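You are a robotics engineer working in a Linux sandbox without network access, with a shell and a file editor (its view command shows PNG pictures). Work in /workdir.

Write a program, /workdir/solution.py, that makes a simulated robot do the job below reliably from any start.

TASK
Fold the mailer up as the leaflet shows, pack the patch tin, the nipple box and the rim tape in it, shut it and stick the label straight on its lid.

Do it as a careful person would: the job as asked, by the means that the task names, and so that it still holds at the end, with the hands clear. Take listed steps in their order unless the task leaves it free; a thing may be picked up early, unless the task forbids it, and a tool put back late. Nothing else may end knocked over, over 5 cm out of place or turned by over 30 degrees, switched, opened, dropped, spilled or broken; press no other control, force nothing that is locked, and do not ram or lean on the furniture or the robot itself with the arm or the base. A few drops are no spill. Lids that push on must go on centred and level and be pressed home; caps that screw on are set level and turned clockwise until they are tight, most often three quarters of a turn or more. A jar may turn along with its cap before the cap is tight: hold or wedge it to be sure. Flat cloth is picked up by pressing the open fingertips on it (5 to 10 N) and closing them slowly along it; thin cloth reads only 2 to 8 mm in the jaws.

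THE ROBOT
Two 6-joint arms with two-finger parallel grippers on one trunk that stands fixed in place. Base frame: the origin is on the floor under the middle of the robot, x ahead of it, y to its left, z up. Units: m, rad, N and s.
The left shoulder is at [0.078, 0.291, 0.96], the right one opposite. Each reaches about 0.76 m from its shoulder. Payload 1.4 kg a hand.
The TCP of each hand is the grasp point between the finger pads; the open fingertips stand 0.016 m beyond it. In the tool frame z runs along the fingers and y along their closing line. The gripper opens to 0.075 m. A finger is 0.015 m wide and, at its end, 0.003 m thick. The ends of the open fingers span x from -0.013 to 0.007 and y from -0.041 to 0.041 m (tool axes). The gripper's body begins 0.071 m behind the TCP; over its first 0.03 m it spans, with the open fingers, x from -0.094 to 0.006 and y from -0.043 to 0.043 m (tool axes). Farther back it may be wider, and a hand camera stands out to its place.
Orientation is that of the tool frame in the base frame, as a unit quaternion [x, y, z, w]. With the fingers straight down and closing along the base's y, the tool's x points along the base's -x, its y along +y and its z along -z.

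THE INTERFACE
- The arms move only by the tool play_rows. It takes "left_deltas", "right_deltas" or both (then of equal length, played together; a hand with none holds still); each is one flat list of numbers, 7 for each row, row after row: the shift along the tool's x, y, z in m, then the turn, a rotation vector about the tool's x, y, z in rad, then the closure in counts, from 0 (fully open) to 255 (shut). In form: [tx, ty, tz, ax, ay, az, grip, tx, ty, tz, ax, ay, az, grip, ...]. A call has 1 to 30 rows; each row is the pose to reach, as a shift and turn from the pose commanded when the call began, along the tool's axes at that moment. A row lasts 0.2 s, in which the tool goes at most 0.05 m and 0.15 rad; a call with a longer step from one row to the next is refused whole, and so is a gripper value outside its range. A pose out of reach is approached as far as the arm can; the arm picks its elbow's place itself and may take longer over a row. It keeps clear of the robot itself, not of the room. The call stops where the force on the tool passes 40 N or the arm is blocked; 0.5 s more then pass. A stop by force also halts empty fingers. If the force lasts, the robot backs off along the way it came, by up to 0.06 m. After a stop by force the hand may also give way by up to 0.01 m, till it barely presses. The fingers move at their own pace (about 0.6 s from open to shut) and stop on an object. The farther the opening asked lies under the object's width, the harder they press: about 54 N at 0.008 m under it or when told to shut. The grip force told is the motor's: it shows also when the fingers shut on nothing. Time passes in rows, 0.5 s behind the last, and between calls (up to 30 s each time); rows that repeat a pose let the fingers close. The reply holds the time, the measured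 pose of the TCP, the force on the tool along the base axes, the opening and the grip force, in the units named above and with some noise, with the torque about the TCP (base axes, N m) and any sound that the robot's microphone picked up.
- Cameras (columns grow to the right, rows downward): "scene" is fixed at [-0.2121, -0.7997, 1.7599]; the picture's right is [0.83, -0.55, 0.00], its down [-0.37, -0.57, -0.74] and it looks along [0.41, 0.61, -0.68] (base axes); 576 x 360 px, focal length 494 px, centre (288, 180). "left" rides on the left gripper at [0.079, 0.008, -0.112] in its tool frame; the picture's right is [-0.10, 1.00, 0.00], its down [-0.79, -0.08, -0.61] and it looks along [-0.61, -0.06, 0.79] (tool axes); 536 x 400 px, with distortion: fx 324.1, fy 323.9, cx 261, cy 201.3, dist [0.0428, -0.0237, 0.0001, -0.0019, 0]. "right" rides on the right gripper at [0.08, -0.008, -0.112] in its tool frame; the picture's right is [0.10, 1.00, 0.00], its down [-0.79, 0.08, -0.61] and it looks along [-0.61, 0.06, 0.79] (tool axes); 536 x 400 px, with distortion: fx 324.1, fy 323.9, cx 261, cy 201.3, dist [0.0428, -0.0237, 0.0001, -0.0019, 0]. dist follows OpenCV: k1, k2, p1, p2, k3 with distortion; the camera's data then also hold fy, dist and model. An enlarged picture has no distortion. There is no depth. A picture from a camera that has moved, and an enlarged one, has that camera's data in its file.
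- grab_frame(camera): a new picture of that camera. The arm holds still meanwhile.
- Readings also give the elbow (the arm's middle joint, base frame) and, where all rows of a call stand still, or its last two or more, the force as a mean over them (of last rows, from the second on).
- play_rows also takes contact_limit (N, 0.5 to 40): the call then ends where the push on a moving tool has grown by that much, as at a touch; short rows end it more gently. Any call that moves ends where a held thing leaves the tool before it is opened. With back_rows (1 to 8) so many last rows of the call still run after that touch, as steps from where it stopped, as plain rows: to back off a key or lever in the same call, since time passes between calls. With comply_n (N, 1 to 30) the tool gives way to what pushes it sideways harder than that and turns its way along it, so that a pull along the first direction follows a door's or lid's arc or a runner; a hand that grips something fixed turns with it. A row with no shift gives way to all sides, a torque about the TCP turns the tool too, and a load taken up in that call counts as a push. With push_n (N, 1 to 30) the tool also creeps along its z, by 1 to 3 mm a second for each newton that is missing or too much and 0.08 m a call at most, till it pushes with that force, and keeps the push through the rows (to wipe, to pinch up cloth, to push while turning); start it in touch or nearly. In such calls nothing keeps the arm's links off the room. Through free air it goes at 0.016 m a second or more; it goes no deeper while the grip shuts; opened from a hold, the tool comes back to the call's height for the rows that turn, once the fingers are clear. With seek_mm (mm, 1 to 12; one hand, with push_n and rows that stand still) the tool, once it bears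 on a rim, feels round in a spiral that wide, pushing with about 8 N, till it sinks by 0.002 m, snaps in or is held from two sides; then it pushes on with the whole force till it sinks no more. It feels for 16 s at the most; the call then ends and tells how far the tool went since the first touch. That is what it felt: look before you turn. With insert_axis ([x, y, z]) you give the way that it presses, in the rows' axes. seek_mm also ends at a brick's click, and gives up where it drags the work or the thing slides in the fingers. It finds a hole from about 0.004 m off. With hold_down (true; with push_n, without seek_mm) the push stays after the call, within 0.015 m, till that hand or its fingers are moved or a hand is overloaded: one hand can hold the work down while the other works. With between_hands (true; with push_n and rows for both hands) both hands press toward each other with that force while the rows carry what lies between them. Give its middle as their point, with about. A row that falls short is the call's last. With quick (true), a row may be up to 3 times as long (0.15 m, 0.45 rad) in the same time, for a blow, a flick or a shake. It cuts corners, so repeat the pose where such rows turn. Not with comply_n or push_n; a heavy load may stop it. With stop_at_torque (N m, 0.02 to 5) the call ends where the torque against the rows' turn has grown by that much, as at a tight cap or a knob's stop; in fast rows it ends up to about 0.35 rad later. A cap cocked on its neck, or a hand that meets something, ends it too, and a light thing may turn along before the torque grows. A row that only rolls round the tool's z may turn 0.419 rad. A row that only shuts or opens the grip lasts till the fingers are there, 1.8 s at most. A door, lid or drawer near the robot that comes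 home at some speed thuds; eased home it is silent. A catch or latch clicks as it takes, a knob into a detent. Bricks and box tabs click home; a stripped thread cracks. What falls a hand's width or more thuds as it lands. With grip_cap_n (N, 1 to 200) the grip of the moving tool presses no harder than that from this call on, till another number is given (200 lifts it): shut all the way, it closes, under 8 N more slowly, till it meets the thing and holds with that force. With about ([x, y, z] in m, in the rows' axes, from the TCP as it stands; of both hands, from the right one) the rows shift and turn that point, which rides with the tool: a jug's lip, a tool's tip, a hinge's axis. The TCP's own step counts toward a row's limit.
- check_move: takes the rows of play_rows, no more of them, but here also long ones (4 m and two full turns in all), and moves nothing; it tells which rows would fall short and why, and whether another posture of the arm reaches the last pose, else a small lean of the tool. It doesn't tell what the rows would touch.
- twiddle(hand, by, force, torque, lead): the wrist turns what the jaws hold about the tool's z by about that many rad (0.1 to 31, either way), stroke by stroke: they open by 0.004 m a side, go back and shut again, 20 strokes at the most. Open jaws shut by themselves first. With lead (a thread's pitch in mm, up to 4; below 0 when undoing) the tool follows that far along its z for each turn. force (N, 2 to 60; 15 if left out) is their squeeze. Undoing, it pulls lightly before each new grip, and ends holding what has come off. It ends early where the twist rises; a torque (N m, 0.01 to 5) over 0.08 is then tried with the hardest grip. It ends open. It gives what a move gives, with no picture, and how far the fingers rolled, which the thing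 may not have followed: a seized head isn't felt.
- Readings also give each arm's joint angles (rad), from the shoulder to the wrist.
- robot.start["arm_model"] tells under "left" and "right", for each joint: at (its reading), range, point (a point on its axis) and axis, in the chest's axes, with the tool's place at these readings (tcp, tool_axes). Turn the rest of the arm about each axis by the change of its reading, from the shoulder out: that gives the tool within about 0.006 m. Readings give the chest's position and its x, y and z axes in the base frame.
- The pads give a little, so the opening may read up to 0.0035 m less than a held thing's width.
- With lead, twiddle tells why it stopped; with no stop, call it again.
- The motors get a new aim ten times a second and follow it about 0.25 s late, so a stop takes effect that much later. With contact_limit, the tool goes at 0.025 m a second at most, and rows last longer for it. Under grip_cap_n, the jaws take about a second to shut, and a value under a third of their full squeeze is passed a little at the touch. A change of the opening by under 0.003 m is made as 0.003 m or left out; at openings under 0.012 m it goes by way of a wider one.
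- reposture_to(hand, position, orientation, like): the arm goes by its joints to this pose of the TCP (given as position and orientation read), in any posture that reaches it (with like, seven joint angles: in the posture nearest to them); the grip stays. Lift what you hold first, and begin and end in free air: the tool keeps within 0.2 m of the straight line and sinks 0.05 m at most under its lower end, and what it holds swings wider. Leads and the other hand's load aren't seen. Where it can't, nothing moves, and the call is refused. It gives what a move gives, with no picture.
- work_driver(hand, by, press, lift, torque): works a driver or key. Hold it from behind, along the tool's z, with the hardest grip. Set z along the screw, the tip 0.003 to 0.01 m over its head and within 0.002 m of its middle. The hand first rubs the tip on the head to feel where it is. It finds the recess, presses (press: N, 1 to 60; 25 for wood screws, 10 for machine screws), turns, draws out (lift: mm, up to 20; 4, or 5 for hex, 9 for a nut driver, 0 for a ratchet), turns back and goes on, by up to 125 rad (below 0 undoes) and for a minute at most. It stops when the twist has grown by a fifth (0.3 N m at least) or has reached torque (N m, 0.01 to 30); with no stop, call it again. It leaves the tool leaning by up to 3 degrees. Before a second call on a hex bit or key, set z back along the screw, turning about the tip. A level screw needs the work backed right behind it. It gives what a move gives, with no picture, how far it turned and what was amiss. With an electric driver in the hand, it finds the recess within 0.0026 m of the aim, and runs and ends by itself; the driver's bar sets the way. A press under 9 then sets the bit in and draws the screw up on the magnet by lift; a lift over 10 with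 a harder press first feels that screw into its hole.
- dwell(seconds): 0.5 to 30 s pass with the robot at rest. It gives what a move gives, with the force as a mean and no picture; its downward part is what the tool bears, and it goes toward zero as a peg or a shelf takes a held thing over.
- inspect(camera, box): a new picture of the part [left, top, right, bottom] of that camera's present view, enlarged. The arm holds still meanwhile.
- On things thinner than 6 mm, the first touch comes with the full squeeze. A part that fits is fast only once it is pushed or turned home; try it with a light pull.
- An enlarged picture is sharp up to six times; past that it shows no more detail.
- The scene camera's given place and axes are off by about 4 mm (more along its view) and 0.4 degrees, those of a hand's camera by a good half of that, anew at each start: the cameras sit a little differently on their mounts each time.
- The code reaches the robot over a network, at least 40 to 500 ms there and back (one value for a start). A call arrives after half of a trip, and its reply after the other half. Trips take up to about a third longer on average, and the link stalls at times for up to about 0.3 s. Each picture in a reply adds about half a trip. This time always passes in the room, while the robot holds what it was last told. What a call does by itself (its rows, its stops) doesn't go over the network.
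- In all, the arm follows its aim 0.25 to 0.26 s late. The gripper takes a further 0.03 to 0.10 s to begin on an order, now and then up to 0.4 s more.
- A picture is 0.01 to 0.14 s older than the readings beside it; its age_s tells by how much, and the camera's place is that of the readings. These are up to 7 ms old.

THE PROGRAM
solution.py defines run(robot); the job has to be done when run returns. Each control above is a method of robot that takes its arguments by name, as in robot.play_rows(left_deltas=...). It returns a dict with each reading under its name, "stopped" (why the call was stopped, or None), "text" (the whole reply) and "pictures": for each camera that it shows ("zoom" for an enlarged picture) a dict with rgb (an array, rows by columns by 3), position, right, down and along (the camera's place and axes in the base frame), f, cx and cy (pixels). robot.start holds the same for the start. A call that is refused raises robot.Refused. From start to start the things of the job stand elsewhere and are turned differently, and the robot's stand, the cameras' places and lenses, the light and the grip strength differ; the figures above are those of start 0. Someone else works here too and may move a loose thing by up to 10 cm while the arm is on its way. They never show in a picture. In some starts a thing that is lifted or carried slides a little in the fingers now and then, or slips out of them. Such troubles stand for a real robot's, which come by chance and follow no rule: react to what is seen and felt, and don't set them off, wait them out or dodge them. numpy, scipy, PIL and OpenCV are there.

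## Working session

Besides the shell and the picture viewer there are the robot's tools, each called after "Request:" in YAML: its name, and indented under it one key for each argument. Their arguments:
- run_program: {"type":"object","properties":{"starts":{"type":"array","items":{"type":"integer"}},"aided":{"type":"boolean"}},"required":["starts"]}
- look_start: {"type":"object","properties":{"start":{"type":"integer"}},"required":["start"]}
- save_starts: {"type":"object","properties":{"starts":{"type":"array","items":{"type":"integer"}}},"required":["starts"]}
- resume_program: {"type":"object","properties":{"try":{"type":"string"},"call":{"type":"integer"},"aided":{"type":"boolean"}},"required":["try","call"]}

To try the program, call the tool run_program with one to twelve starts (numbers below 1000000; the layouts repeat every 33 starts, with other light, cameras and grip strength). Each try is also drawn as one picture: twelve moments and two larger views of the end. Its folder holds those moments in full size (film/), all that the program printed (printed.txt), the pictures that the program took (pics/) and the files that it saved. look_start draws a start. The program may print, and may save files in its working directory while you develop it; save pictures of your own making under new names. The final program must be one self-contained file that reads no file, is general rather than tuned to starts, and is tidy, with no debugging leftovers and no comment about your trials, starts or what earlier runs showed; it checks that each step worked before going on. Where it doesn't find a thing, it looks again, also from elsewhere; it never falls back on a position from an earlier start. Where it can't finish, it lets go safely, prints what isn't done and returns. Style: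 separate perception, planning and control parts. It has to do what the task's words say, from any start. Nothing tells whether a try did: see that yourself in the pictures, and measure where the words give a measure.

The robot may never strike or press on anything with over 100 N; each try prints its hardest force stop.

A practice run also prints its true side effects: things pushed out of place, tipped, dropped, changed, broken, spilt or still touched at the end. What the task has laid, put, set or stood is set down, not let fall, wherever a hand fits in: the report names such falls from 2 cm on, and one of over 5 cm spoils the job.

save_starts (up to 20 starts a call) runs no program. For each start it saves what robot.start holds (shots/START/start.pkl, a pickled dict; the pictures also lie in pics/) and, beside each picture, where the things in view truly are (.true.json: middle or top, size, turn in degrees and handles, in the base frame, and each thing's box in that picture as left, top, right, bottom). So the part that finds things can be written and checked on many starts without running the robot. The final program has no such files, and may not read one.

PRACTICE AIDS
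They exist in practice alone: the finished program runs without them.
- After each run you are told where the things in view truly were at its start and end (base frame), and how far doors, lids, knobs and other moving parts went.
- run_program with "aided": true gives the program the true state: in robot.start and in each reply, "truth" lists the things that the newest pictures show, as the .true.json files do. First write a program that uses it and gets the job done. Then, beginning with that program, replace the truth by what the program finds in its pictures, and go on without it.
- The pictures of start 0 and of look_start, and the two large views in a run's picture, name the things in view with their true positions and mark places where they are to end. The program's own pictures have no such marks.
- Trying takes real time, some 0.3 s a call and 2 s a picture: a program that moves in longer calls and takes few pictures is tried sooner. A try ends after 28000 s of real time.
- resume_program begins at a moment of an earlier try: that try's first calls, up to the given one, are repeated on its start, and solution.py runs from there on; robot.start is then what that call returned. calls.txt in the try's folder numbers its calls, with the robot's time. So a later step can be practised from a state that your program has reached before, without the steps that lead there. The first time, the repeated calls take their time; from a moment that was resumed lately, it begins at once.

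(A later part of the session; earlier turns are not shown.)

Request:
run_program:
  starts: [6]
  aided: true

```text
start 6: the program ran to its end; ended at 157 s after 95 calls; force stops 0; side effects: post box front is still touched; picture: runs/082_start6/film.png
truly, at the start (base frame, m): mailer middle [0.436, -0.002, 0.731], turned -57.0 degrees; patch tin middle [0.351, -0.472, 0.742], turned 160.0 degrees; mailer inside top [0.44, 0.001, 0.733], turned -57.0 degrees; nipple box middle [0.378, -0.405, 0.742], turned 151.0 degrees; rim tape middle [0.412, -0.339, 0.742], turned 156.0 degrees; label middle [0.45, 0.326, 0.805], turned -84.0 degrees; blue nipple driver middle [0.462, 0.49, 0.796], turned -90.0 degrees; rim plug middle [0.353, 0.476, 0.752], turned -90.0 degrees; rim plug middle [0.353, 0.512, 0.752], turned -90.0 degrees; driver holder middle [0.46, 0.49, 0.753], turned -90.0 degrees; rim plug middle [0.353, 0.548, 0.752], turned -90.0 degrees; label feeder middle [0.487, 0.33, 0.767], turned -84.0 degrees; plug rack middle [0.335, 0.53, 0.741], turned -90.0 degrees; rim plug middle [0.353, 0.584, 0.752], turned -90.0 degrees; spares tray middle [0.381, -0.404, 0.736], turned 156.0 degrees; front wheel middle [0.455, 0.745, 0.93], turned -90.0 degrees
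truly, at the end (base frame, m): mailer middle [0.445, 0.005, 0.731], turned -56.0 degrees; mailer inside top [0.448, 0.008, 0.733], turned -56.0 degrees; label middle [0.45, 0.326, 0.805], turned -84.0 degrees; mailer front wall middle [0.422, -0.01, 0.753], turned to 142.9 degrees (shut 90.0, open 0.0); mailer right front ear middle [0.48, -0.103, 0.758], turned to -14.6 degrees (shut 90.0, open 0.0); mailer back wall middle [0.522, 0.058, 0.731], turned to 0.0 degrees (shut 90.0, open 0.0); mailer right back ear middle [0.583, -0.034, 0.732], turned to 0.1 degrees (shut 90.0, open 0.0); mailer right outer wall middle [0.516, -0.098, 0.732], turned to 0.0 degrees (shut 90.0, open 0.0); mailer lid middle [0.598, 0.109, 0.732], turned to -0.0 degrees (shut 90.0, open 0.0); mailer right lid wing middle [0.656, 0.023, 0.732], turned to 0.1 degrees (shut 90.0, open 0.0); mailer right wall top middle [0.538, -0.131, 0.732], turned to -0.0 degrees (shut 90.0, open 0.0); mailer left front ear middle [0.357, 0.078, 0.758], turned to -14.6 degrees (shut 90.0, open 0.0); mailer left back ear middle [0.459, 0.148, 0.732], turned to 0.4 degrees (shut 90.0, open 0.0); mailer right inner wall middle [0.56, -0.163, 0.732], turned to -0.0 degrees (shut 90.0, open 0.0); mailer left outer wall middle [0.375, 0.109, 0.732], turned to 0.0 degrees (shut 90.0, open 0.0); mailer left lid wing middle [0.539, 0.195, 0.732], turned to 0.1 degrees (shut 90.0, open 0.0)
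truly, parts that move: mailer right front ear turns from 90 (shut) to 0 (open) degrees: -0 at the start, -14.6 to -0 on the way, -14.6 at the end; mailer left inner wall turns from 90 (shut) to 0 (open) degrees: 0 at the start, 0 to 0 on the way, -0 at the end; mailer left outer wall turns from 90 (shut) to 0 (open) degrees: -0 at the start, -0 to -0 on the way, 0 at the end; mailer left wall top turns from 90 (shut) to 0 (open) degrees: 0 at the start, 0 to 0 on the way, -0 at the end; mailer left front ear turns from 90 (shut) to 0 (open) degrees: -0 at the start, -14.6 to -0 on the way, -14.6 at the end; mailer left back ear turns from 90 (shut) to 0 (open) degrees: 0 at the start, 0 to 0.4 on the way, 0.4 at the end; mailer front wall turns from 90 (shut) to 0 (open) degrees: 0 at the start, 0 to 143.8 on the way, 142.9 at the end; mailer back wall turns from 90 (shut) to 0 (open) degrees: -0 at the start, -0 to 9.7 on the way, 0 at the end
real 172 s, cpu 27 s
```

```bash
cd /workdir && cat runs/082_start6/log.txt | cut -c1-220 && cat p/i_strokes.py
```

```text
misfit 1.02
scout rim tape [(array([ 412.5, -334.5]), 0.61), (array([ 413.7, -340. ]), 1.74), (array([ 411.3, -342.1]), 1.51), (array([ 412.8, -344.1]), 1.53)]
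scout nipple box [(array([ 380.2, -400.3]), 0.54), (array([ 379.4, -404.5]), 1.5)]
scout patch tin [(array([ 352.9, -474.2]), 1.59)]
scout label [(array([446.1, 321.6]), 0.52), (array([445.1, 324.7]), 1.73)]
driver [465. 490. 730.] 0.8273218
[57] t=103 s1: at 433.2,-3.2,33.5  0.92 
pinch left front [0.061, 4, 1] room 16  
  [67] wait: true front=54 at 436.1,-1.6,33.0 
[74] t=132 s3: at 433.2,-3.2,33.5 front=25 0.88 
sweep right front [-0.047, 0.196, -35, -164, 0.0, -0.863, 0.0] room 17 | left base [0.046, 0.103, 127, -20, -0.016] room 18 
  [79] hold l tip [ 40.2 100.6  -4.5] aim-at [-21.2 -11.9 -19.8] F [ 1.1  0.7 21.4] w 71.5 sq 0
  [81] under r tip [  46.4 -123.4   12.3] aim-at [0.8 0.4 0.1] F [-0.2 -0.3 -2.2] w 0.0 sq 40
  [82] under: true front=27 at 436.3,-1.6,32.9 
  [83] 48 r tip [  46.  -108.    33.7] aim-at [ 1.8 12.5  7.9] F [ 0.6 -1.5 -0.2] w 0.0 sq 41
  [83]    hold l tip [ 40.1 100.6  -4.9] aim-at [-21.  -11.9 -19.4] F [-0.4 -0.7 21.8] w 71.5 sq 0
  [84] k1: true front=44 at 436.2,-1.6,32.9 
  [85] 72 r tip [ 46.3 -77.8  54.4] aim-at [2.3 9.5 5.4] F [-0.7 -5.9  1.8] w 0.0 sq 41
  [85]    hold l tip [ 40.1 100.6  -4.8] aim-at [-21.  -11.9 -19.5] F [ 0.1  0.  21.8] w 71.5 sq 0
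  [86] k3: true front=71 at 436.3,-1.5,32.9 
  [87] 95 r tip [ 46.7 -60.3  53.9] aim-at [ 2.7 16.6  9.9] F [-0.2 -7.5  1.6] w 0.0 sq 42
  [87]    hold l tip [ 40.1 100.6  -4.8] aim-at [-21.  -11.9 -19.5] F [ 0.  -0.4 21.3] w 71.5 sq 0
  [88] k5: true front=76 back=10 at 438.1,-0.2,32.7 
  [89] 118 r tip [ 47.3 -37.3  47.5] aim-at [ 2.8 12.5  7.3] F [-0.3 -4.6  3.3] w 0.0 sq 41
  [89]    hold l tip [ 40.1 100.7  -4.8] aim-at [-21.1 -12.  -19.5] F [ 0.7  0.4 21.8] w 71.5 sq 0
  [90] k7: true front=114 back=2 at 436.5,-1.4,32.9 
  [91] 141 r tip [ 47.4 -22.   30.9] aim-at [3.  7.9 2.6] F [-0.5 -9.   8.3] w 0.0 sq 41
  [91]    hold l tip [ 40.1 100.7  -4.8] aim-at [-21.1 -12.  -19.5] F [ 0.4 -0.4 21.6] w 71.5 sq 1
  [92] k9: true front=138 feR=-3 feL=-3 at 436.2,-1.6,32.9 
  [93] 153 r tip [ 46.6 -18.6  25.3] aim-at [ 3.7  5.  -4.8] F [  3.7 -18.4  25.1] w 0.0 sq 41
  [93]    hold l tip [ 40.3 101.3  -4.8] aim-at [-21.2 -12.6 -19.4] F [-1.1  0.1 19.2] w 71.5 sq 0
  [94] k11: true front=144 feR=-11 feL=-11 at 437.3,-1.0,32.9 


class Strokes:
    """Candidates for one piece of work by one hand: the same stations, each with its stage of the work,
    the opening and the mailer's shape there, but with other hand poses."""

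    def __init__(self, touched, cost=0.0):
        self.touched, self.cost = touched, cost
        self.stations = []

    def add(self, stage, T, opening, shape):
        self.stations.append((stage, T, opening, shape))

    def clearances(self, space, arm, other, floor):
        """Each candidate's least clearance; one that falls under the floor is not followed further."""
        least = np.where(self.cost + np.zeros(len(self.stations[0][1])) < 1, 1.0, -1.0)
        for _, T, opening, shape in self.stations[::4] + self.stations[2::4] + self.stations[1::2]:
            alive = least > floor
            least[~alive] -= 0.001
            if alive.any():
                touched, card = shape.parted(self.touched)
                points = np.vstack([space.fixed(), card[card[:, 2] > space.table + 0.005]])
                least[alive] = np.minimum(least[alive], space.margin(arm, T[alive], opening, points, touched, other))
        return least


class Stroke:
    """The candidate that was picked."""

    def __init__(self, arm, strokes, index, room, worth):
        self.arm, self.room, self.worth, self.panel, self.hold = arm, room, worth, strokes.touched[0], None
        self.stages, poses, self.openings, self.shapes = zip(*strokes.stations)
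        self.poses = np.array([T[index] for T in poses])

    def __getitem__(self, stage):
        return self.poses[[name == stage for name in self.stages]]

    def shapes_in(self, stage):
        return [shape for name, shape in zip(self.stages, self.shapes) if name == stage]

    def opening(self, stage):
        return self.openings[self.stages.index(stage)]

    def swept(self, *stages):
        """Points that the arm passes, in these stages or in all."""
        stations = zip(self.stages, self.arm.solve(self.poses), self.openings)
        return thinned(np.vstack([arm_points(self.arm, q, opening) for name, q, opening in stations if name in (stages or [name])]), 0.02)


def search(space, arm, make, bounds, other=None):
    """The stroke with the most room for its cost that `make` gives for values within the bounds.
    `other` are the points that the other arm takes up, if it is at work."""
    low, high = np.array(bounds, float).T
    x, floor = RANDOM.uniform(low, high, (700, len(low))), -0.004
    for spread in (0.12, 0.06, 0.03, 0.0):
        strokes = make(*x.T)
        room = strokes.clearances(space, arm, other, floor)
        worth = np.minimum(room, 0.016) - strokes.cost + np.minimum(room - 0.006, 0) * 3
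        order = np.argsort(-worth)
        stroke, floor = Stroke(arm, strokes, order[0], room[order[0]], worth[order[0]]), max(floor, min(room[order[:6]].min() - 0.002, 0.006))
        stroke.x, stroke.strokes, stroke.index = x[order[0]], strokes, order[0]  # dev
        if room.max() < -0.045:
            break
        x = x[np.tile(order[:6], 20)]
        x[6:] = np.clip(x[6:] + spread * (high - low) * RANDOM.normal(size=x[6:].shape), low, high)
    return stroke


def course(mailer, *changes, step=12):
    """The shapes on the mailer's way through the changes of its angles."""
    shapes = [mailer]
    for change in changes:
        start = shapes[-1]
        count = int(np.ceil(max(abs(value - start[name]) for name, value in change.items()) / step))
        shapes += [start.bent({name: start[name] + (value - start[name]) * k / count for name, value in change.items()})
                   for k in range(1, count + 1)]
    return shapes


def thinned(points, cell):
    return points[np.unique(np.round(points / cell).astype(int), axis=0, return_index=True)[1]]


def clasp(x, z, slant, flip):
    """The tool in a panel's frame, with the tips at (x, z) on both faces; it comes in over the free end,
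    slanted toward the panel's z by so many degrees. The sign of `flip` tells which way round it is."""
    back = vec(cosd(slant), 0, sind(slant))
    R = axes(-back, np.where(flip < 0, -1, 1)[..., None] * np.cross(back, EY))
    return pose(vec(x, 0, z) - R @ TIP, R)


def prod(x, y, tilt, aside, z, slant, flip):
    """The tool in a crease's frame, closing across the crease. A point at the fingers' ends, `aside` of their middle,
    is at (x, y, z), and the tool stands like a panel that is folded by `tilt`."""
    return shift(x, y, 0) @ turn(EZ, tilt) @ shift(5.5 * MM * np.abs(sind(slant)), -aside, 0) @ clasp(0, z, slant, flip)


def tilted(mailer, right, back, roll):
    """Tool orientations that lean by so many degrees to the mailer's right and back."""
    return mailer.T[:3, :3] @ leaning(np.hypot(right, back), np.degrees(np.arctan2(back, right)), roll)


def free_edge(name):
    return 69 * MM if kind(name) == "inner" else PANELS[name].length


def pinches(mailer, name, lift, z, slant, flip):
    """One fingertip stands by the crease of a lying panel, the other at its free edge, and the hand rolls over the first."""
    length = free_edge(name) * cosd(mailer[name])
    span = min(OPEN, length + 3 * MM)
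    level, C = 90 - np.degrees(CARD / span), mailer.crease(name)
    strokes = Strokes([name], np.abs(slant) * 0.0004 + np.abs(z) * 0.02 + (name == "front") * (np.abs(z) < 0.026))
    stations = [("in", 0.006, 0.02 + free_edge(name) * sind(mailer[name] + 12), 0), ("down", 0.006, 0, 0), ("down", 0, 0, 0)]
    stations += [("roll", 0, 0, roll) for roll in np.linspace(0, lift, 5)] + [("out", 0.006, 0.04, lift)]
    for stage, x, y, roll in stations:
        T = C @ prod(length - span + x, CARD / 2 + y, level + roll, span / 2, z, slant, flip)
        strokes.add(stage, T, span, mailer.bent({name: mailer[name] + roll}))
    return strokes


def turnings(mailer, name, ahead, there, back, along, slant, flip, depth=0.022):
    """The jaws go over a panel's cut edge (so far along it), shut, lead the card through the shapes `there` and `back`,
    and leave. They come in turned `ahead` of the panel, so that its edge lies on one finger and its face under the other."""
    index = np.flatnonzero((RIM_PANEL == list(PANELS).index(name)) & (RIM_CREASE < 0))
    index = index[(along * (len(index) - 1)).astype(int)]
    rim, outward, way = RIM_POINT[index][:, [0, 2]], RIM_OUTWARD[index][:, [0, 2]], vec(cosd(slant), sind(slant))
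    tips = rim - depth * way
    pad = [tips + up * way + across * way[:, ::-1] * [1, -1] for up in (-0.004, 0.6 * depth) for across in (-0.008, 0.008)]
    good = (dot(way, outward) > 0.45) & inside(PANELS[name].shape, np.array(pad)).all(0) & (tips[:, 0] > 0.018)
    strokes, grip, edge = Strokes([name], 1.0 * ~good), clasp(*tips.T, slant, flip), rim[:, 0]
    opening = 0.018 + depth * np.tan(np.radians(abs(ahead))) if ahead else 0.03
    T = mailer.frame(name) @ shift(edge) @ turn(EZ, ahead) @ shift(-edge, (edge - tips[:, 0]) * np.tan(np.radians(ahead)) / 2) @ grip
    strokes.add("in", T @ shift(z=-depth - 0.015), opening, mailer)
    strokes.add("over", T, opening, mailer)
    for stage, shape in [("there", shape) for shape in there] + [("back", shape) for shape in back]:
        T = shape.frame(name) @ grip
        strokes.add(stage, T, CARD, shape)
    strokes.add("open", T, 0.036, shape)
    strokes.add("out", T @ shift(z=-depth - 0.015), 0.036, shape)
    return strokes


def against(F, outline, T, opening=0.0):
    """The poses T, shifted square to a panel till a finger just touches its outer face;
    also the fingers' points in the panel's frame, with a height of -1 where they are beside it."""
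    up, side, share = grid(np.arange(0, 0.06, 0.004), SIDES, (0, 0.5, 1))
    across = side * (opening / 2 + 0.003 + np.maximum(0.17 * up, 0.33 * up - 0.0045))
    local = apply(inv(F) @ T, vec(0.0065 - share * (0.011 + up), across, TIP[2] - up))
    local[..., 1] = np.where(inside(outline, local[..., [0, 2]]), local[..., 1], -1)
    depth = np.maximum(local[..., 1].max(-1), -0.003) + CARD / 2
    return pose(-depth[:, None] * F[..., :3, 1]) @ T, local - (depth[:, None, None] - CARD / 2) * EY


def sweeps(shapes, name, reaches, z, *leans, foot=None):
    """The shut fingers go behind a panel, push on its outer face through the shapes and let it spring back.
    The leans are the tool's (to the right, to the back, roll) at first, and their change on the way. Where it leans over
    the panel, the fingers bear on the free edge. Where the panel stands on a wall that could give way, they slide down
    to that wall's `foot`, which draws the wall shut."""
    first, change, length = np.array(leans[:3]), np.array(leans[3:]), PANELS[name].length
    strokes = Strokes([name], norm(change.T) * 0.00003 + (name == "front") * ((np.abs(z) < 0.026) + np.abs(first[0]) * 0.00005))
    stations = [("there", *pair) for pair in zip(np.linspace(0, 1, len(shapes)), shapes)]
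    stations += [("back", *station[1:]) for station in stations[-2::-1] if station[2][name] > sprung(shapes[-1][name]) - 22]
    for stage, share, shape in stations:
        F, R, reach = shape.frame(name), tilted(shape, *(first + share * change)), np.interp(share, (0, 0.6, 1), reaches)
        back = -R[..., 2] @ F[:3, :3]
        ahead = np.degrees(np.arctan2(back[:, 1], back[:, 0])).clip(0) * (foot is None)
        strokes.cost = strokes.cost + 0.00003 * ahead + (ahead > 70)
        if foot is not None:
            height = np.interp(shape[name], (0, 65, 125), (0.012, 0.02, 0.004)) if stage == "there" else 0.005
            z = foot - np.sign(foot) * (height + np.abs(R[:, 2, :2]) @ [0.0055, 0.003])
        F = F @ shift(length) @ turn(EZ, ahead) @ shift(-length)
        T, fingers = against(F, PANELS[name].shape, pose(place(F, vec(reach, 0, z)) - R @ TIP, R))
        if foot is not None and stage == "there":
            above = np.abs(fingers[..., 2] - z[:, None])
            lever = np.where(fingers[..., 1] > -0.002 - 0.1 * above, above / fingers[..., 0].clip(0.005), 0).max(1)
            strokes.cost = strokes.cost + 0.02 * (lever * max(-cosd(shape[name]), 0.4) - 0.25).clip(0)
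        if not share:
            under = pose(-0.009 * F[:, :3, 1]) @ T
            strokes.cost = strokes.cost + 2 * (TABLE + 0.005 - apply(under, np.vstack(hand_parts(0.0)[:2]))[..., 2].min(-1)).clip(0)
            strokes.add("in", pose((length - reach + 0.012) * F[:, :3, 0]) @ under, 0.0, shape)
            strokes.add("under", under, 0.0, shape)
        strokes.add(stage, T, 0.0, shape)
    return strokes


def rolled(side, outer, over):
    """The angles of a side wall whose top and inner wall are bent over by so much together."""
    return {("outer", side): outer, ("top", side): over / 2, ("inner", side): over / 2}


def tipped(mailer, side, angle=7):
    """The mailer raised at one side, about the other side's lower edge."""
    edge = shift(-side * PANELS["base"].length)
    changes = {("outer", -side): max(angle, mailer["outer", -side]), ("outer", side): -3}
    return mailer.bent(changes, mailer.T @ edge @ turn(EY, -side * angle) @ inv(edge))


def outer_face(mailer, C, name, reach):
    """Where a panel's outer face is, so far from its crease, in the cross-section that a crease's frame C has."""
    return place(inv(C) @ mailer.frame(name), [reach, -CARD / 2, 0])[:2]


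def rolls(mailer, side, whole, low, z, slant, flip):
    """The shut fingers go under the side panel and raise it by its inner wall. On the way they open, so that the outer finger
    takes the outer wall over. In a whole roll the inner one then bends the inner wall down, and both close the two walls on
    each other. A side panel that lies on the table is first raised by tipping the mailer."""
    name, C = ("inner", side), mailer.crease(("outer", side))
    cost = np.abs(slant) * 0.0001 + np.abs(z) * 0.05 + (low - 40) * 0.0004
    strokes = Strokes([name] + [(part, side) for part in ("top", "outer", "front ear", "back ear")], cost)
    raised, bent = mailer["outer", side], min(mailer["top", side] + mailer[name], 115)

    def add(stage, corner, tilt, opening, shape, thickness=0.0):
        strokes.add(stage, C @ prod(*corner, tilt, opening / 2 + thickness, z, slant, flip), opening, shape)

    def face(shape, reach):
        return outer_face(shape, C, name, reach)

    def span(shape, corner, tilt):
        """The opening at which the outer finger meets the outer wall, if the wall is between the jaws."""
        wall = np.array([outer_face(shape, C, ("outer", side), reach) for reach in np.arange(0.074, 0, -0.002)]) - corner
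        within = wall @ vec(cosd(tilt), sind(tilt)) > 0
        return (wall @ vec(sind(tilt), -cosd(tilt)))[within].max() if within.sum() > 4 else OPEN
< truncated lines 255-391 >
...hift(0.04) @ grip, 0.036, shape)
    return strokes


def presses(shapes, x, y, way, slant, flip, opening=0.07):
    """Both open fingertips come down on card that lies flat, either side of (x, y), and stay on it through the shapes."""
    lying = [name for name in PANELS if all(abs(shape[crease]) < 3 for shape in shapes for crease in lineage(name))]
    spot = shift(x, y, CARD / 2) @ turn(EZ, way)
    soles = apply(spot, grid((-0.045, -0.033, 0.033, 0.045), (-0.012, 0.012), [0]).T)
    borne = np.any([inside(PANELS[name].shape, apply(inv(PANELS[name].flat), soles)[..., [0, 2]]) for name in lying], 0).all(1)
    local = spot @ turn(EX, 90) @ prod(0, 0, 90, 0, 0, slant, flip)
    strokes = Strokes(["base"], ~borne + 0.03 * np.hypot(x, y) + np.abs(slant) * 0.0002)
    strokes.add("in", shift(z=0.04) @ shapes[0].T @ local, opening, shapes[0])
    for shape in shapes:
        strokes.add("down", shape.T @ local, opening, shape)
    return strokes


def holds(shapes, line, x, y, *rest):
    """Presses that keep the mailer in place; the nearer to the line of a push (a point and a way), the better."""
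    strokes = presses(shapes, x, y, *rest)
    if line:
        strokes.cost = strokes.cost + 0.1 * np.abs(np.cross(vec(x, y, 0) - line[0], line[1])[:, 2])
    return strokes


class Slide:
    """Plans how the mailer slides over the table between the things. A place is (x, y, heading)."""

    def __init__(self, mailer, space):
        self.things = cKDTree(space.fixed())
        self.shape = thinned(mailer.bent({}, np.eye(4)).points(), 0.02)
        self.start, self.height = np.r_[mailer.T[:2, 3], heading(mailer.T)], mailer.T[2, 3]
        self.nearest = space.front + (0.045 if mailer["front"] > 60 else 0.06)

    def poses(self, places):
        return shift(places[..., 0], places[..., 1], self.height) @ turn(EZ, places[..., 2])

    def lack(self, places, points, wanted=0.02):
        """How much clearance points in the mailer's frame lack at each place."""
        return (wanted - self.things.query(apply(self.poses(places), points), distance_upper_bound=wanted)[0].min(-1, initial=1)).clip(0)

    def places(self, wish, hands):
        """Free places, those nearest to the wish first; `hands` are the points that the hands will pass at the wished one."""
        places = wish + grid(np.arange(-3, 8) * 0.015, np.arange(-9, 10) * 0.02, np.arange(-7, 8) * 4).T
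        places, hands = places[places[:, 0] > self.nearest], apply(inv(self.poses(wish)), hands[hands[:, 2] < self.height + 0.13])
        cost = (((places - wish) / [0.02, 0.04, 8]) ** 2).sum(1) + (self.lack(places, self.shape) / 0.006) ** 4
        return places[np.argsort(cost + (self.lack(places, hands) / 0.004) ** 2)]

    def way(self, goal):
        """Poses from the start to the goal."""
        vias = (self.start + goal) / 2 + grid(np.arange(-3, 4) * 0.02, np.arange(-4, 5) * 0.02, np.arange(-2, 3) * 12).T
        ways = np.concatenate([np.linspace(self.start, vias, 6, False, axis=1), np.linspace(vias, goal, 7, axis=1)], 1)
        length = norm(np.diff(ways, axis=1) * [1, 1, 0.004]).sum(1)
        return self.poses(ways[np.argmin(length + 1000 * (self.lack(ways, self.shape) ** 2).mean(1) + (vias[:, 0] < self.nearest))])


def first(results):
    return next((result for result in results if result), None)


FLIP = (-1, 1)
BACK_EARS, FRONT_EARS = ([(name, -side) for side in SIDES] for name in ("back ear", "front ear"))


class Planner:
    """Finds a stroke for each piece of work on a given mailer; None where there is none."""

    def __init__(self, space, arms):
        self.space, self.arms, self.need = space, arms, 0.004

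    def own(self, name):
        """The arm on a side panel's side, or both for a panel in the middle."""
        return self.arms if isinstance(name, str) else [arm for arm in self.arms if arm.sign == -name[1]]

    def alone(self, makers, bounds, arms=None, other=None):
        found = [search(self.space, arm, make, bounds, other) for make in makers for arm in arms or self.arms]
        return max((stroke for stroke in found if stroke.room > self.need), key=lambda stroke: stroke.worth, default=None)

    def with_hold(self, makers, bounds, arms, pushes=False):
        """A stroke, and in its `hold` a press by the other hand that keeps the mailer in place meanwhile."""
        found = []
        for stroke in filter(None, (self.alone(makers, bounds, [arm]) for arm in arms)):
            tips = place(inv(stroke.shapes[0].T) @ stroke.poses, TIP)
            line = (tips[2], unit((tips[2] - tips[1]) * [1, 1, 0])) if pushes else None
            stroke.hold = self.alone([partial(holds, stroke.shapes[::3], line)], [(-0.19, 0.19), (-0.06, 0.12), (0, 180), (-45, 45), FLIP],
                                     [arm for arm in self.arms if arm is not stroke.arm], stroke.swept())
            found += [stroke] if stroke.hold else []
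        return max(found, key=lambda stroke: stroke.worth + stroke.hold.worth, default=None)

    def shove(self, mailer, way):
        return self.alone([partial(presses, [mailer.bent({}, T) for T in way])], [(-0.04, 0.04), (-0.015, 0.015), (0, 180), (-45, 45), FLIP])

    def pinch(self, mailer, name):
        half = 0.065 if name == "front" else 0.008 if kind(name) == "inner" else 0.012
        return first(self.alone([partial(pinches, mailer, name, lift)], [(-half, half), (-most, most), FLIP], self.own(name))
                     for most, lift in ((10, 55), (10, 45), (20, 45)))

    def front_sweep(self, mailer):
        """A wall that was swept before and still leans out goes deeper."""
        shapes = course(mailer, {"front": 160 if mailer["front"] > 60 else 153})
        return self.with_hold([partial(sweeps, shapes, "front", (0.058, 0.054, 0.054))],
                              [(-0.06, 0.06), (-25, 25), (-35, 0), (-180, 180), (0, 0), (-10, 25), (0, 0)], self.arms, True)

    def leads(self, mailer, name, ways):
        """Each way is an angle ahead and the changes there and back."""
        makers = []
        for ahead, there, back in ways:
            shapes = course(mailer.bent({name: mailer[name] + ahead}), *there)
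            makers.append(partial(turnings, mailer, name, ahead, shapes, course(shapes[-1], *back)))
        return self.alone(makers, [(0, 1), (-100, 100), FLIP], self.own(name))

    def carry(self, mailer, way):
        """Slides the mailer along by its front wall."""
        shapes = [mailer.bent({"front": 90}, T) for T in way]
        return self.alone([partial(turnings, mailer, "front", 0, shapes, shapes[-1:])], [(0, 1), (-45, 45), FLIP])

    def back_lift(self, mailer, ear):
        """Leads the back wall up by its ear."""
        return first(self.leads(mailer, ear, [(20, [{"back": top, ear: last}], [{"back": 0.55 * top - 3}]) for last in (35, 55)])
                     for top in (92, 80, 70, 60) if 0.5 * top > mailer["back"] + 7)

    def back_fold(self, mailer, ear):
        """Leads the back wall on, far past upright; its ear is bent straight so that it passes over the side panel."""
        there = [{"back": 95, ear: 5}, {"back": 146, ear: -20}]
        return self.leads(mailer, ear, [(ahead, there, [{"back": 84, ear: 0}]) for ahead in (-min(20, mailer[ear]), 0)])

    def front_start(self, mailer):
        """The pinch of the front wall, if the sweep can follow it."""
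        return self.front_sweep(mailer.bent({"front": 25})) and self.pinch(mailer, "front")

    def back_start(self, mailer):
        """The pinch of a back ear by which the back wall can then be raised and folded."""
        return first(self.back_fold(mailer.bent({"back": 45, ear: 31}), ear) and self.back_lift(mailer.bent({ear: 21}), ear)
                     and self.pinch(mailer, ear) for ear in BACK_EARS)

    def ear_sweep(self, mailer, ear):
        low = min(PANELS[ear].low, PANELS[ear].high, key=lambda z: place(mailer.frame(ear), z * EZ)[2])
        shapes, side = course(mailer, {ear: 65}, {ear: 145, PANELS[ear].parent: 89}), ear[1]
        return self.with_hold([partial(sweeps, shapes, ear, (0.04, 0.036, 0.042), foot=low + np.sign(low) * 0.0035)],
                              [(0, 0), sorted((0, 50 * side)), (-45, 30), (-180, 180), sorted((-45 * side, 20 * side)), (-50, 30), (-90, 90)],
                              self.own(ear))

    def roll(self, mailer, side):
        """The roll of a side wall. Its top only comes down over the ears if front and back wall are upright, so the other hand
        holds the finished side wall or else the wall that leans out more. Under an upright wall's ear a lying side panel would
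        stick; to raise that, the front wall is held leaning out, and the panel is only raised if the back wall leans."""
        lying, ear = mailer["outer", side] < 25, ("back ear", -side)
        wall = ("outer", -side) if mailer["inner", -side] > 80 else "front" if lying or mailer["front"] < mailer["back"] else "back"
        start = mailer.bent({wall: 82 if lying and wall == "front" else 91})
        shapes = [start, tipped(start, side) if lying else start, mailer.bent({wall: 91, **rolled(side, 90, 180)})]
        make, bounds = ((partial(turnings, mailer, ear, 0, shapes, shapes[-1:]), [(0, 1), (-130, 130), FLIP]) if wall == "back" else
                        (partial(grips, mailer, wall, shapes), [(-0.07, 0.07), (-45, 45), FLIP]))
        makers = [partial(rolls, start, side, not lying or mailer["back"] > 84, low) for low in (44, 52)]
        return self.paired(partial(self.alone, makers, [(-0.03, 0.03), (-40, 40), FLIP], self.own(("outer", side))),
                           partial(self.alone, [make], bounds, self.own(ear)))

    @staticmethod
    def paired(work, hold):
        """A stroke and its hold, each found with the other in mind."""
        found = []
        for holding in (hold(), None):
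            stroke = work(holding and holding.swept("there"))
            if stroke:
                stroke.hold = hold(stroke.swept())
                found += [stroke] if stroke.hold else []
        return max(found, key=lambda stroke: stroke.worth + stroke.hold.worth, default=None)

    def braced(self, mailer, work, arm):
        """The stroke that `work` finds for an arm, while the other hand holds the finished box by a wall."""
        helper, = (other for other in self.arms if other is not arm)
        walls = [partial(grips, mailer, wall, [mailer.bent({wall: 90})]) for wall in ("front", ("outer", -helper.sign))]
        return self.paired(partial(work, [arm]), partial(self.alone, walls, [(-0.07, 0.07), (-50, 50), FLIP], [helper]))

    def wing_fold(self, mailer, wing):
        shapes = course(mailer, {wing: 96})
        make = partial(turnings, mailer, wing, 0, shapes, course(shapes[-1], {wing: 52}))
        return self.braced(mailer, partial(self.alone, [make], [(0, 1), (-100, 100), FLIP]), *self.own(wing))

    def crimp(self, mailer, wing):
        work = partial(self.alone, [partial(crimps, mailer, wing)], [(-0.015, 0.015), (-60, 60), FLIP])
        return self.braced(mailer, work, *self.own(wing))

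    def flap_fold(self, mailer):
        """The lid is leaned back meanwhile, so that the wrist can follow."""
        shapes = course(mailer, {"flap": 106, "lid": -20})
        make = partial(turnings, mailer, "flap", 0, shapes, course(shapes[-1], {"flap": 58, "lid": 0}))
        return first(self.braced(mailer, partial(self.alone, [make], [(0, 1), (-75, 75), FLIP]), arm) for arm in self.arms)

    def tuck(self, mailer):
        return self.alone([partial(tucks, mailer)], [(-0.03, 0.03), (-35, 35), FLIP])

    def last_tuck(self, mailer, label):
        """The tuck, if the label can be put on after it."""
        stroke = self.tuck(mailer)
        return stroke and self.labelling(mailer.bent(SHUT), label) and stroke

    def without(self, *names):
        """A planner that does not mind these things."""
        space = Space(self.space.table)
        space.things = {name: points for name, points in self.space.things.items() if name not in names}
        planner = Planner(space, self.arms)
        planner.need = self.need
        return planner

    def move_spare(self, mailer, spare, goal, spins):
        bounds = [(0, 360), (0, 0) if spare.round else (-0.008, 0.008), (0, 55), (-12, 12), (-13, 13)]
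        return self.without(spare.name).alone([partial(carries, mailer, spare, goal, spins)], bounds)

    def pack(self, mailer, spare):
        """The lid gives way easily, so the hand may graze it."""
        return self.move_spare(mailer.bent({"lid": mailer["lid"] - 7}), spare, mailer.T @ spare.slot, (spare.spin, spare.spin + 180))

    def turn_spare(self, mailer, spare, later):
        """Sets a spare down on a free spot from which it can be packed once the mailer is at the later place."""
        foot = min((arm.linkage.foot for arm in self.arms), key=lambda foot: norm(foot - spare.T[:3, 3]))
        things = cKDTree(np.vstack([self.without(spare.name).space.fixed(), mailer.points(), later.points()])[:, :2])
        spots = grid(np.arange(0.27, 0.5, 0.015), np.arange(-0.48, 0.49, 0.015), [spare.T[2, 3]]).T
        spots = thinned(spots[things.query(spots[:, :2])[0] > 0.05], 0.06)
        for spot in spots[np.argsort(np.abs(norm((spots - foot)[:, :2]) - 0.34) + 0.3 * norm(spots - spare.T[:3, 3]))[:6]]:
            for angle in (0, 35, -35, 70, -70):
                moved_spare = copy.copy(spare)
                moved_spare.T = pose(spot, axes(EZ, spot - foot)) @ turn(EZ, angle + 90 - spare.spin)
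                stroke = self.pack(later, moved_spare) and first(
                    self.move_spare(mailer, spare, moved_spare.T @ turn(EZ, spin), (spin % 180, spin % 180 + 180)) for spin in (90, 270, 0, 180))
                if stroke:
                    return stroke
        raise NoRoom(f"the hands cannot get at the {spare.name}")

    def labelling(self, mailer, label):
        """Taking and laying the label; its hold is the other hand's press on the laid label's far side."""
        bounds = [(0, 90), (0.011, 0.02), (0.006, 0.016), (0, 50), (0, 40), (0, 55), (0, 40), FLIP]
        for side in (-1, 1):
            stroke = self.alone([partial(labellings, mailer, label, side)], bounds)
            if stroke:
                make = partial(taps, mailer, label_place(mailer), [(-side * THIRD[0], 0)], 0.012)
                helper = [arm for arm in self.arms if arm is not stroke.arm]
                stroke.side, stroke.hold = side, self.alone([make], [(50, 130), (-50, 50), FLIP], helper, stroke.swept("open", "out"))
                if stroke.hold:
                    return stroke
        return None

    def rubbing(self, mailer, label):
        """Taps all over the laid label, from its middle row outward."""
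        spots = grid(np.array([0, 1, -1]) * THIRD[1], np.array(SIDES) * THIRD[0] / 2).T[:, ::-1]
        return self.alone([partial(taps, mailer, label, spots, 0.03)], [(0, 0), (-50, 50), FLIP])
```

```bash
cd /workdir && sed -n 205,350p p/i_strokes.py
```

```text
    takes the outer wall over. In a whole roll the inner one then bends the inner wall down, and both close the two walls on
    each other. A side panel that lies on the table is first raised by tipping the mailer."""
    name, C = ("inner", side), mailer.crease(("outer", side))
    cost = np.abs(slant) * 0.0001 + np.abs(z) * 0.05 + (low - 40) * 0.0004
    strokes = Strokes([name] + [(part, side) for part in ("top", "outer", "front ear", "back ear")], cost)
    raised, bent = mailer["outer", side], min(mailer["top", side] + mailer[name], 115)

    def add(stage, corner, tilt, opening, shape, thickness=0.0):
        strokes.add(stage, C @ prod(*corner, tilt, opening / 2 + thickness, z, slant, flip), opening, shape)

    def face(shape, reach):
        return outer_face(shape, C, name, reach)

    def span(shape, corner, tilt):
        """The opening at which the outer finger meets the outer wall, if the wall is between the jaws."""
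        wall = np.array([outer_face(shape, C, ("outer", side), reach) for reach in np.arange(0.074, 0, -0.002)]) - corner
        within = wall @ vec(cosd(tilt), sind(tilt)) > 0
        return (wall @ vec(sind(tilt), -cosd(tilt)))[within].max() if within.sum() > 4 else OPEN

    if raised < 25:
        start = tipped(mailer, side) if face(mailer, free_edge(name))[1] < 0.025 else mailer
        edge = face(start, free_edge(name))
        add("in", (edge[0] + 0.012, 0.008), 52, 0.0, start, 0.003)
        add("under", (edge[0] - 0.3 * edge[1] - 0.012, 0.008), 52, 0.0, start, 0.003)
    for outer, over in ((14, 8), (22, 20), (33, 32), (48, 40), (64, 46), (80, 56), (88, 76)):
        over = max(over, bent)
        shape, share = mailer.bent(rolled(side, outer, over)), np.interp(outer, (22, 48), (0, 1))
        tilt, way = 52 + share * (low - 52), max(outer + over, 62)
        corner = face(shape, free_edge(name)) - 0.036 * vec(cosd(way), sind(way))
        opening = min(0.07 * share, span(shape, corner, tilt))
        if outer > min(raised, 80) - 13:
            if not strokes.stations:
                opening = min(0.07 * share, opening + 0.015)
                add("in", corner + 0.045 * vec(cosd(tilt), sind(tilt)), tilt, opening, mailer)
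            add("lift" if outer < 20 else "over", corner, tilt, opening, shape, 0.003 * (way < 135))
    if not whole:
        for _, T, opening, shape in strokes.stations[-2:-6:-1]:
            strokes.add("out", T, opening, shape)
        strokes.add("out", T @ shift(z=-0.04), opening, mailer.bent(rolled(side, 50, 40)))
        return strokes
    for over, reach, tilt in ((95, 0.035, 54), (115, 0.037, 64), (135, 0.042, 72), (147, 0.051, 82), (154, 0.06, 89), (178, 0.05, 90)):
        shape = mailer.bent(rolled(side, 90, max(over, bent)))
        corner = face(shape, reach)
        add("bend" if over < 170 else "high", corner, tilt, (CARD / 2 - corner[0]) / sind(tilt), shape)
    add("home", face(shape, 0.056), 90, 0.022, shape)
    for height, opening in ((0.062, 0.05), (0.12, 0.07)):
        add("out", (-0.03, height), 90, opening, shape)
    return strokes


def crimps(mailer, name, z, slant, flip, angle=160):
    """The open jaws come from the side, behind a wing. One finger pushes it forward and over, till the other stands
    behind the lid; then they close the wing on the lid as far as the angle."""
    C, strokes = mailer.crease(name), Strokes([name, "lid", "flap"], np.abs(z) * 0.1)
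    for fold in [mailer[name] - 12] + [fold for fold in (60, 82, 104, 124, 143, angle) if fold > mailer[name]]:
        x, y = outer_face(mailer.bent({name: fold}), C, name, 0.043)
        opening = y + CARD / 2 + np.interp(fold, (40, 104, 130), (0.025, 0.007, 0))
        T = C @ prod(x, y, 0, opening / 2 + 0.003 * (fold < 90), z, slant, flip)
        if not strokes.stations:
            strokes.add("in", T @ shift(z=-0.04), opening, mailer)
        strokes.add("over", T, opening, mailer.bent({name: max(fold, mailer[name])}))
    strokes.add("out", T @ shift(z=-0.085), 0.058, mailer.bent({name: sprung(angle) - 3}))
    return strokes


def tucks(mailer, z, slant, flip):
    """One fingertip leads the creased flap down and the lid with it, till the other comes to bear on the lid. Together they
    take the flap in behind the front wall. Then the first lets go and the second pushes the lid shut."""
    C, strokes = mailer.crease("lid"), Strokes(["lid", "flap"], np.abs(z) * 0.2 + np.abs(slant) * 0.0002)
    for lid, flap, tilt in ((0, 0, 0), (12, 68, 0), (20, 84, 0), (27, 100, -3), (33, 117, -5), (49, 117, 11), (65, 117, 27)):
        shape = mailer.bent({"lid": max(lid, mailer["lid"]), "flap": max(flap, mailer["flap"])})
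        corner, normal = outer_face(shape, C, "flap", 0.04), vec(-sind(shape["lid"]), cosd(shape["lid"]))
        tilt += max(0, shape["lid"] - max(lid, 30))
        opening = min(0.06, (normal @ corner + CARD / 2) / cosd(shape["lid"] - tilt) + 0.0004 * (117 - flap))
        T = C @ prod(*corner, tilt, opening / 2, z, slant, flip)
        if not lid:
            strokes.add("in", shift(z=0.03) @ T, opening, mailer)
        strokes.add("over" if flap < 100 else "pinch", T, opening, shape)
    reach = (corner + opening * vec(sind(tilt), -cosd(tilt))) @ vec(cosd(lid), sind(lid))
    for lid, flap, tilt, opening in ((67, 104, 14, 0.054), (70, 102, 5, 0.068), (80, 96, 0, 0.068), (90, 90, 0, 0.068)):
        shape = mailer.bent({"lid": lid, "flap": flap})
        T = C @ prod(*outer_face(shape, C, "lid", reach), tilt, -opening / 2, z, slant, flip)
        strokes.add("shut", T, opening, shape)
    strokes.add("out", shift(z=0.04) @ T, opening, shape)
    return strokes


def carries(mailer, spare, goal, spins, spin, along, slant, lean, tilt):
    """The jaws take a spare across its sides, turned by one of the `spins` from its x, and set it down at the goal, where they
    close along x and the hand leans toward -y. They may lean aside as they take it, and tilt it on an edge as they set it down."""
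    spin = spin if spare.round else np.array(spins)[(spin / 360 * len(spins)).astype(int) % len(spins)]
    width = np.where(spin % 180 == 0, *spare.size[:2])
    R = axes(vec(0, sind(slant), -cosd(slant)), -EY)
    height = 0.004 + 0.0055 * sind(slant) + width / 2 * np.abs(sind(lean))
    grip, wide = shift(z=height) @ pose(vec(0, along, 0) - R @ TIP, R), min(OPEN, spare.size[1 if spins == (90, 270) else 0] + 0.018)
    pick = spare.T @ turn(EZ, spin) @ shift(z=height) @ turn(EY, lean) @ shift(z=-height) @ grip
    edge = shift(np.sign(tilt) * width / 2)
    down = goal @ edge @ turn(EY, tilt) @ inv(edge) @ grip
    nudge, rise = pose(spare.nudge * goal[:3, 1]), shift(z=0.095)
    strokes = Strokes([None], 0.0003 * np.abs(lean) + 0.00015 * np.abs(tilt) + 0.2 * np.abs(along) + 0.0003 * (slant - 35).clip(0))
    for stage, T, opening in (("in", shift(z=0.045) @ pick, wide), ("pick", pick, wide), ("lift", rise @ pick, width.max()),
                              ("above", pose(-0.04 * goal[:3, 1]) @ rise @ down, width.max()), ("down", rise @ nudge @ down, width.max()),
                              ("down", shift(z=0.05) @ nudge @ down, width.max()), ("down", shift(z=0.004) @ nudge @ down, width.max()),
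                              ("set", down, width.max() + 0.005), ("out", rise @ down, width.max() + 0.005)):
        strokes.add(stage, T, opening, mailer)
    return strokes


def labellings(mailer, label, side, way, across, deep, tilt, roll, laid_tilt, laid_roll, flip):
    """The jaws take a corner of the label that stands out over the feeder's lip, coming from its front turned by `way` to
    its side, and peel it off across its width. They lay it on the lid, far edge first, and keep the corner raised."""
    back = vec(side * sind(way), -cosd(way), 0)
    R = axes(-back, np.where(flip < 0, -1, 1)[..., None] * np.cross(back, EZ))
    grip, goal = pose(vec(side * (THIRD[0] - across), deep - THIRD[1], 0) - R @ TIP, R), label_place(mailer)
    depth = np.minimum(across / sind(way).clip(0.01), deep / cosd(way).clip(0.01))
    strokes = Strokes([None], 0.6 * (0.014 - depth).clip(0) + 0.00005 * (tilt + roll + laid_roll) + 0.00015 * laid_tilt)
    T = label @ bent_corner(side, roll, tilt) @ grip
    under = place(inv(label) @ T, TIP)[:, 2] - 0.02 * cosd(tilt) * cosd(roll)
    strokes.cost = strokes.cost + (under + 0.004).clip(0)
    strokes.add("in", pose(0.03 * back @ label[:3, :3].T) @ T, 0.04, mailer)
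    for opening in (0.04, 0.02, 0.0):
        strokes.add("take", T, opening, mailer)
    for share, rise in ((0.5, 0.001), (1, 0.003), (1, 0.04), (1, 0.08)):
        strokes.add("peel", shift(z=rise) @ label @ bent_corner(side, roll + share * (32 - roll).clip(0), tilt) @ grip, 0.0, mailer)
    for rows, rise in ((2, 0.05), (2, 0.012), (2, 0), (1, 0), (0, 0)):
        corner = bent_corner(side, laid_roll, laid_tilt)
        far = rows * vec(-side * THIRD[0], THIRD[1], 0)
        T = shift(z=rise) @ goal @ pose(far - place(pose(R=corner[:, :3, :3]), far)) @ corner @ grip
        strokes.add("above" if rise else "lay", T, 0.0, mailer)
    strokes.add("open", T, 0.008, mailer)
    strokes.add("out", T @ shift(z=-0.035), 0.008, mailer)
    return strokes


def taps(mailer, label, spots, opening, way, slant, flip):
    """Both fingertips come down on the label on the lid, either side of each of these spots on it."""
    strokes = Strokes(["lid", "flap", "front", "back"] + [(part, side) for part in ("wing", "top", "inner", "outer") for side in SIDES], np.abs(slant) * 0.0002)
    for x, y in spots:
        T = label @ shift(x, y) @ turn(EZ, way) @ turn(EX, 90) @ prod(0, 0, 90, 0, 0, slant, flip)
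        strokes.add("in", shift(z=0.02) @ T, opening, mailer)
        strokes.add("down", T, opening, mailer)
    return strokes


def grips(mailer, wall, shapes, z, slant, flip):
    """The jaws take the front wall or a finished side wall from above and keep it through the shapes."""
```

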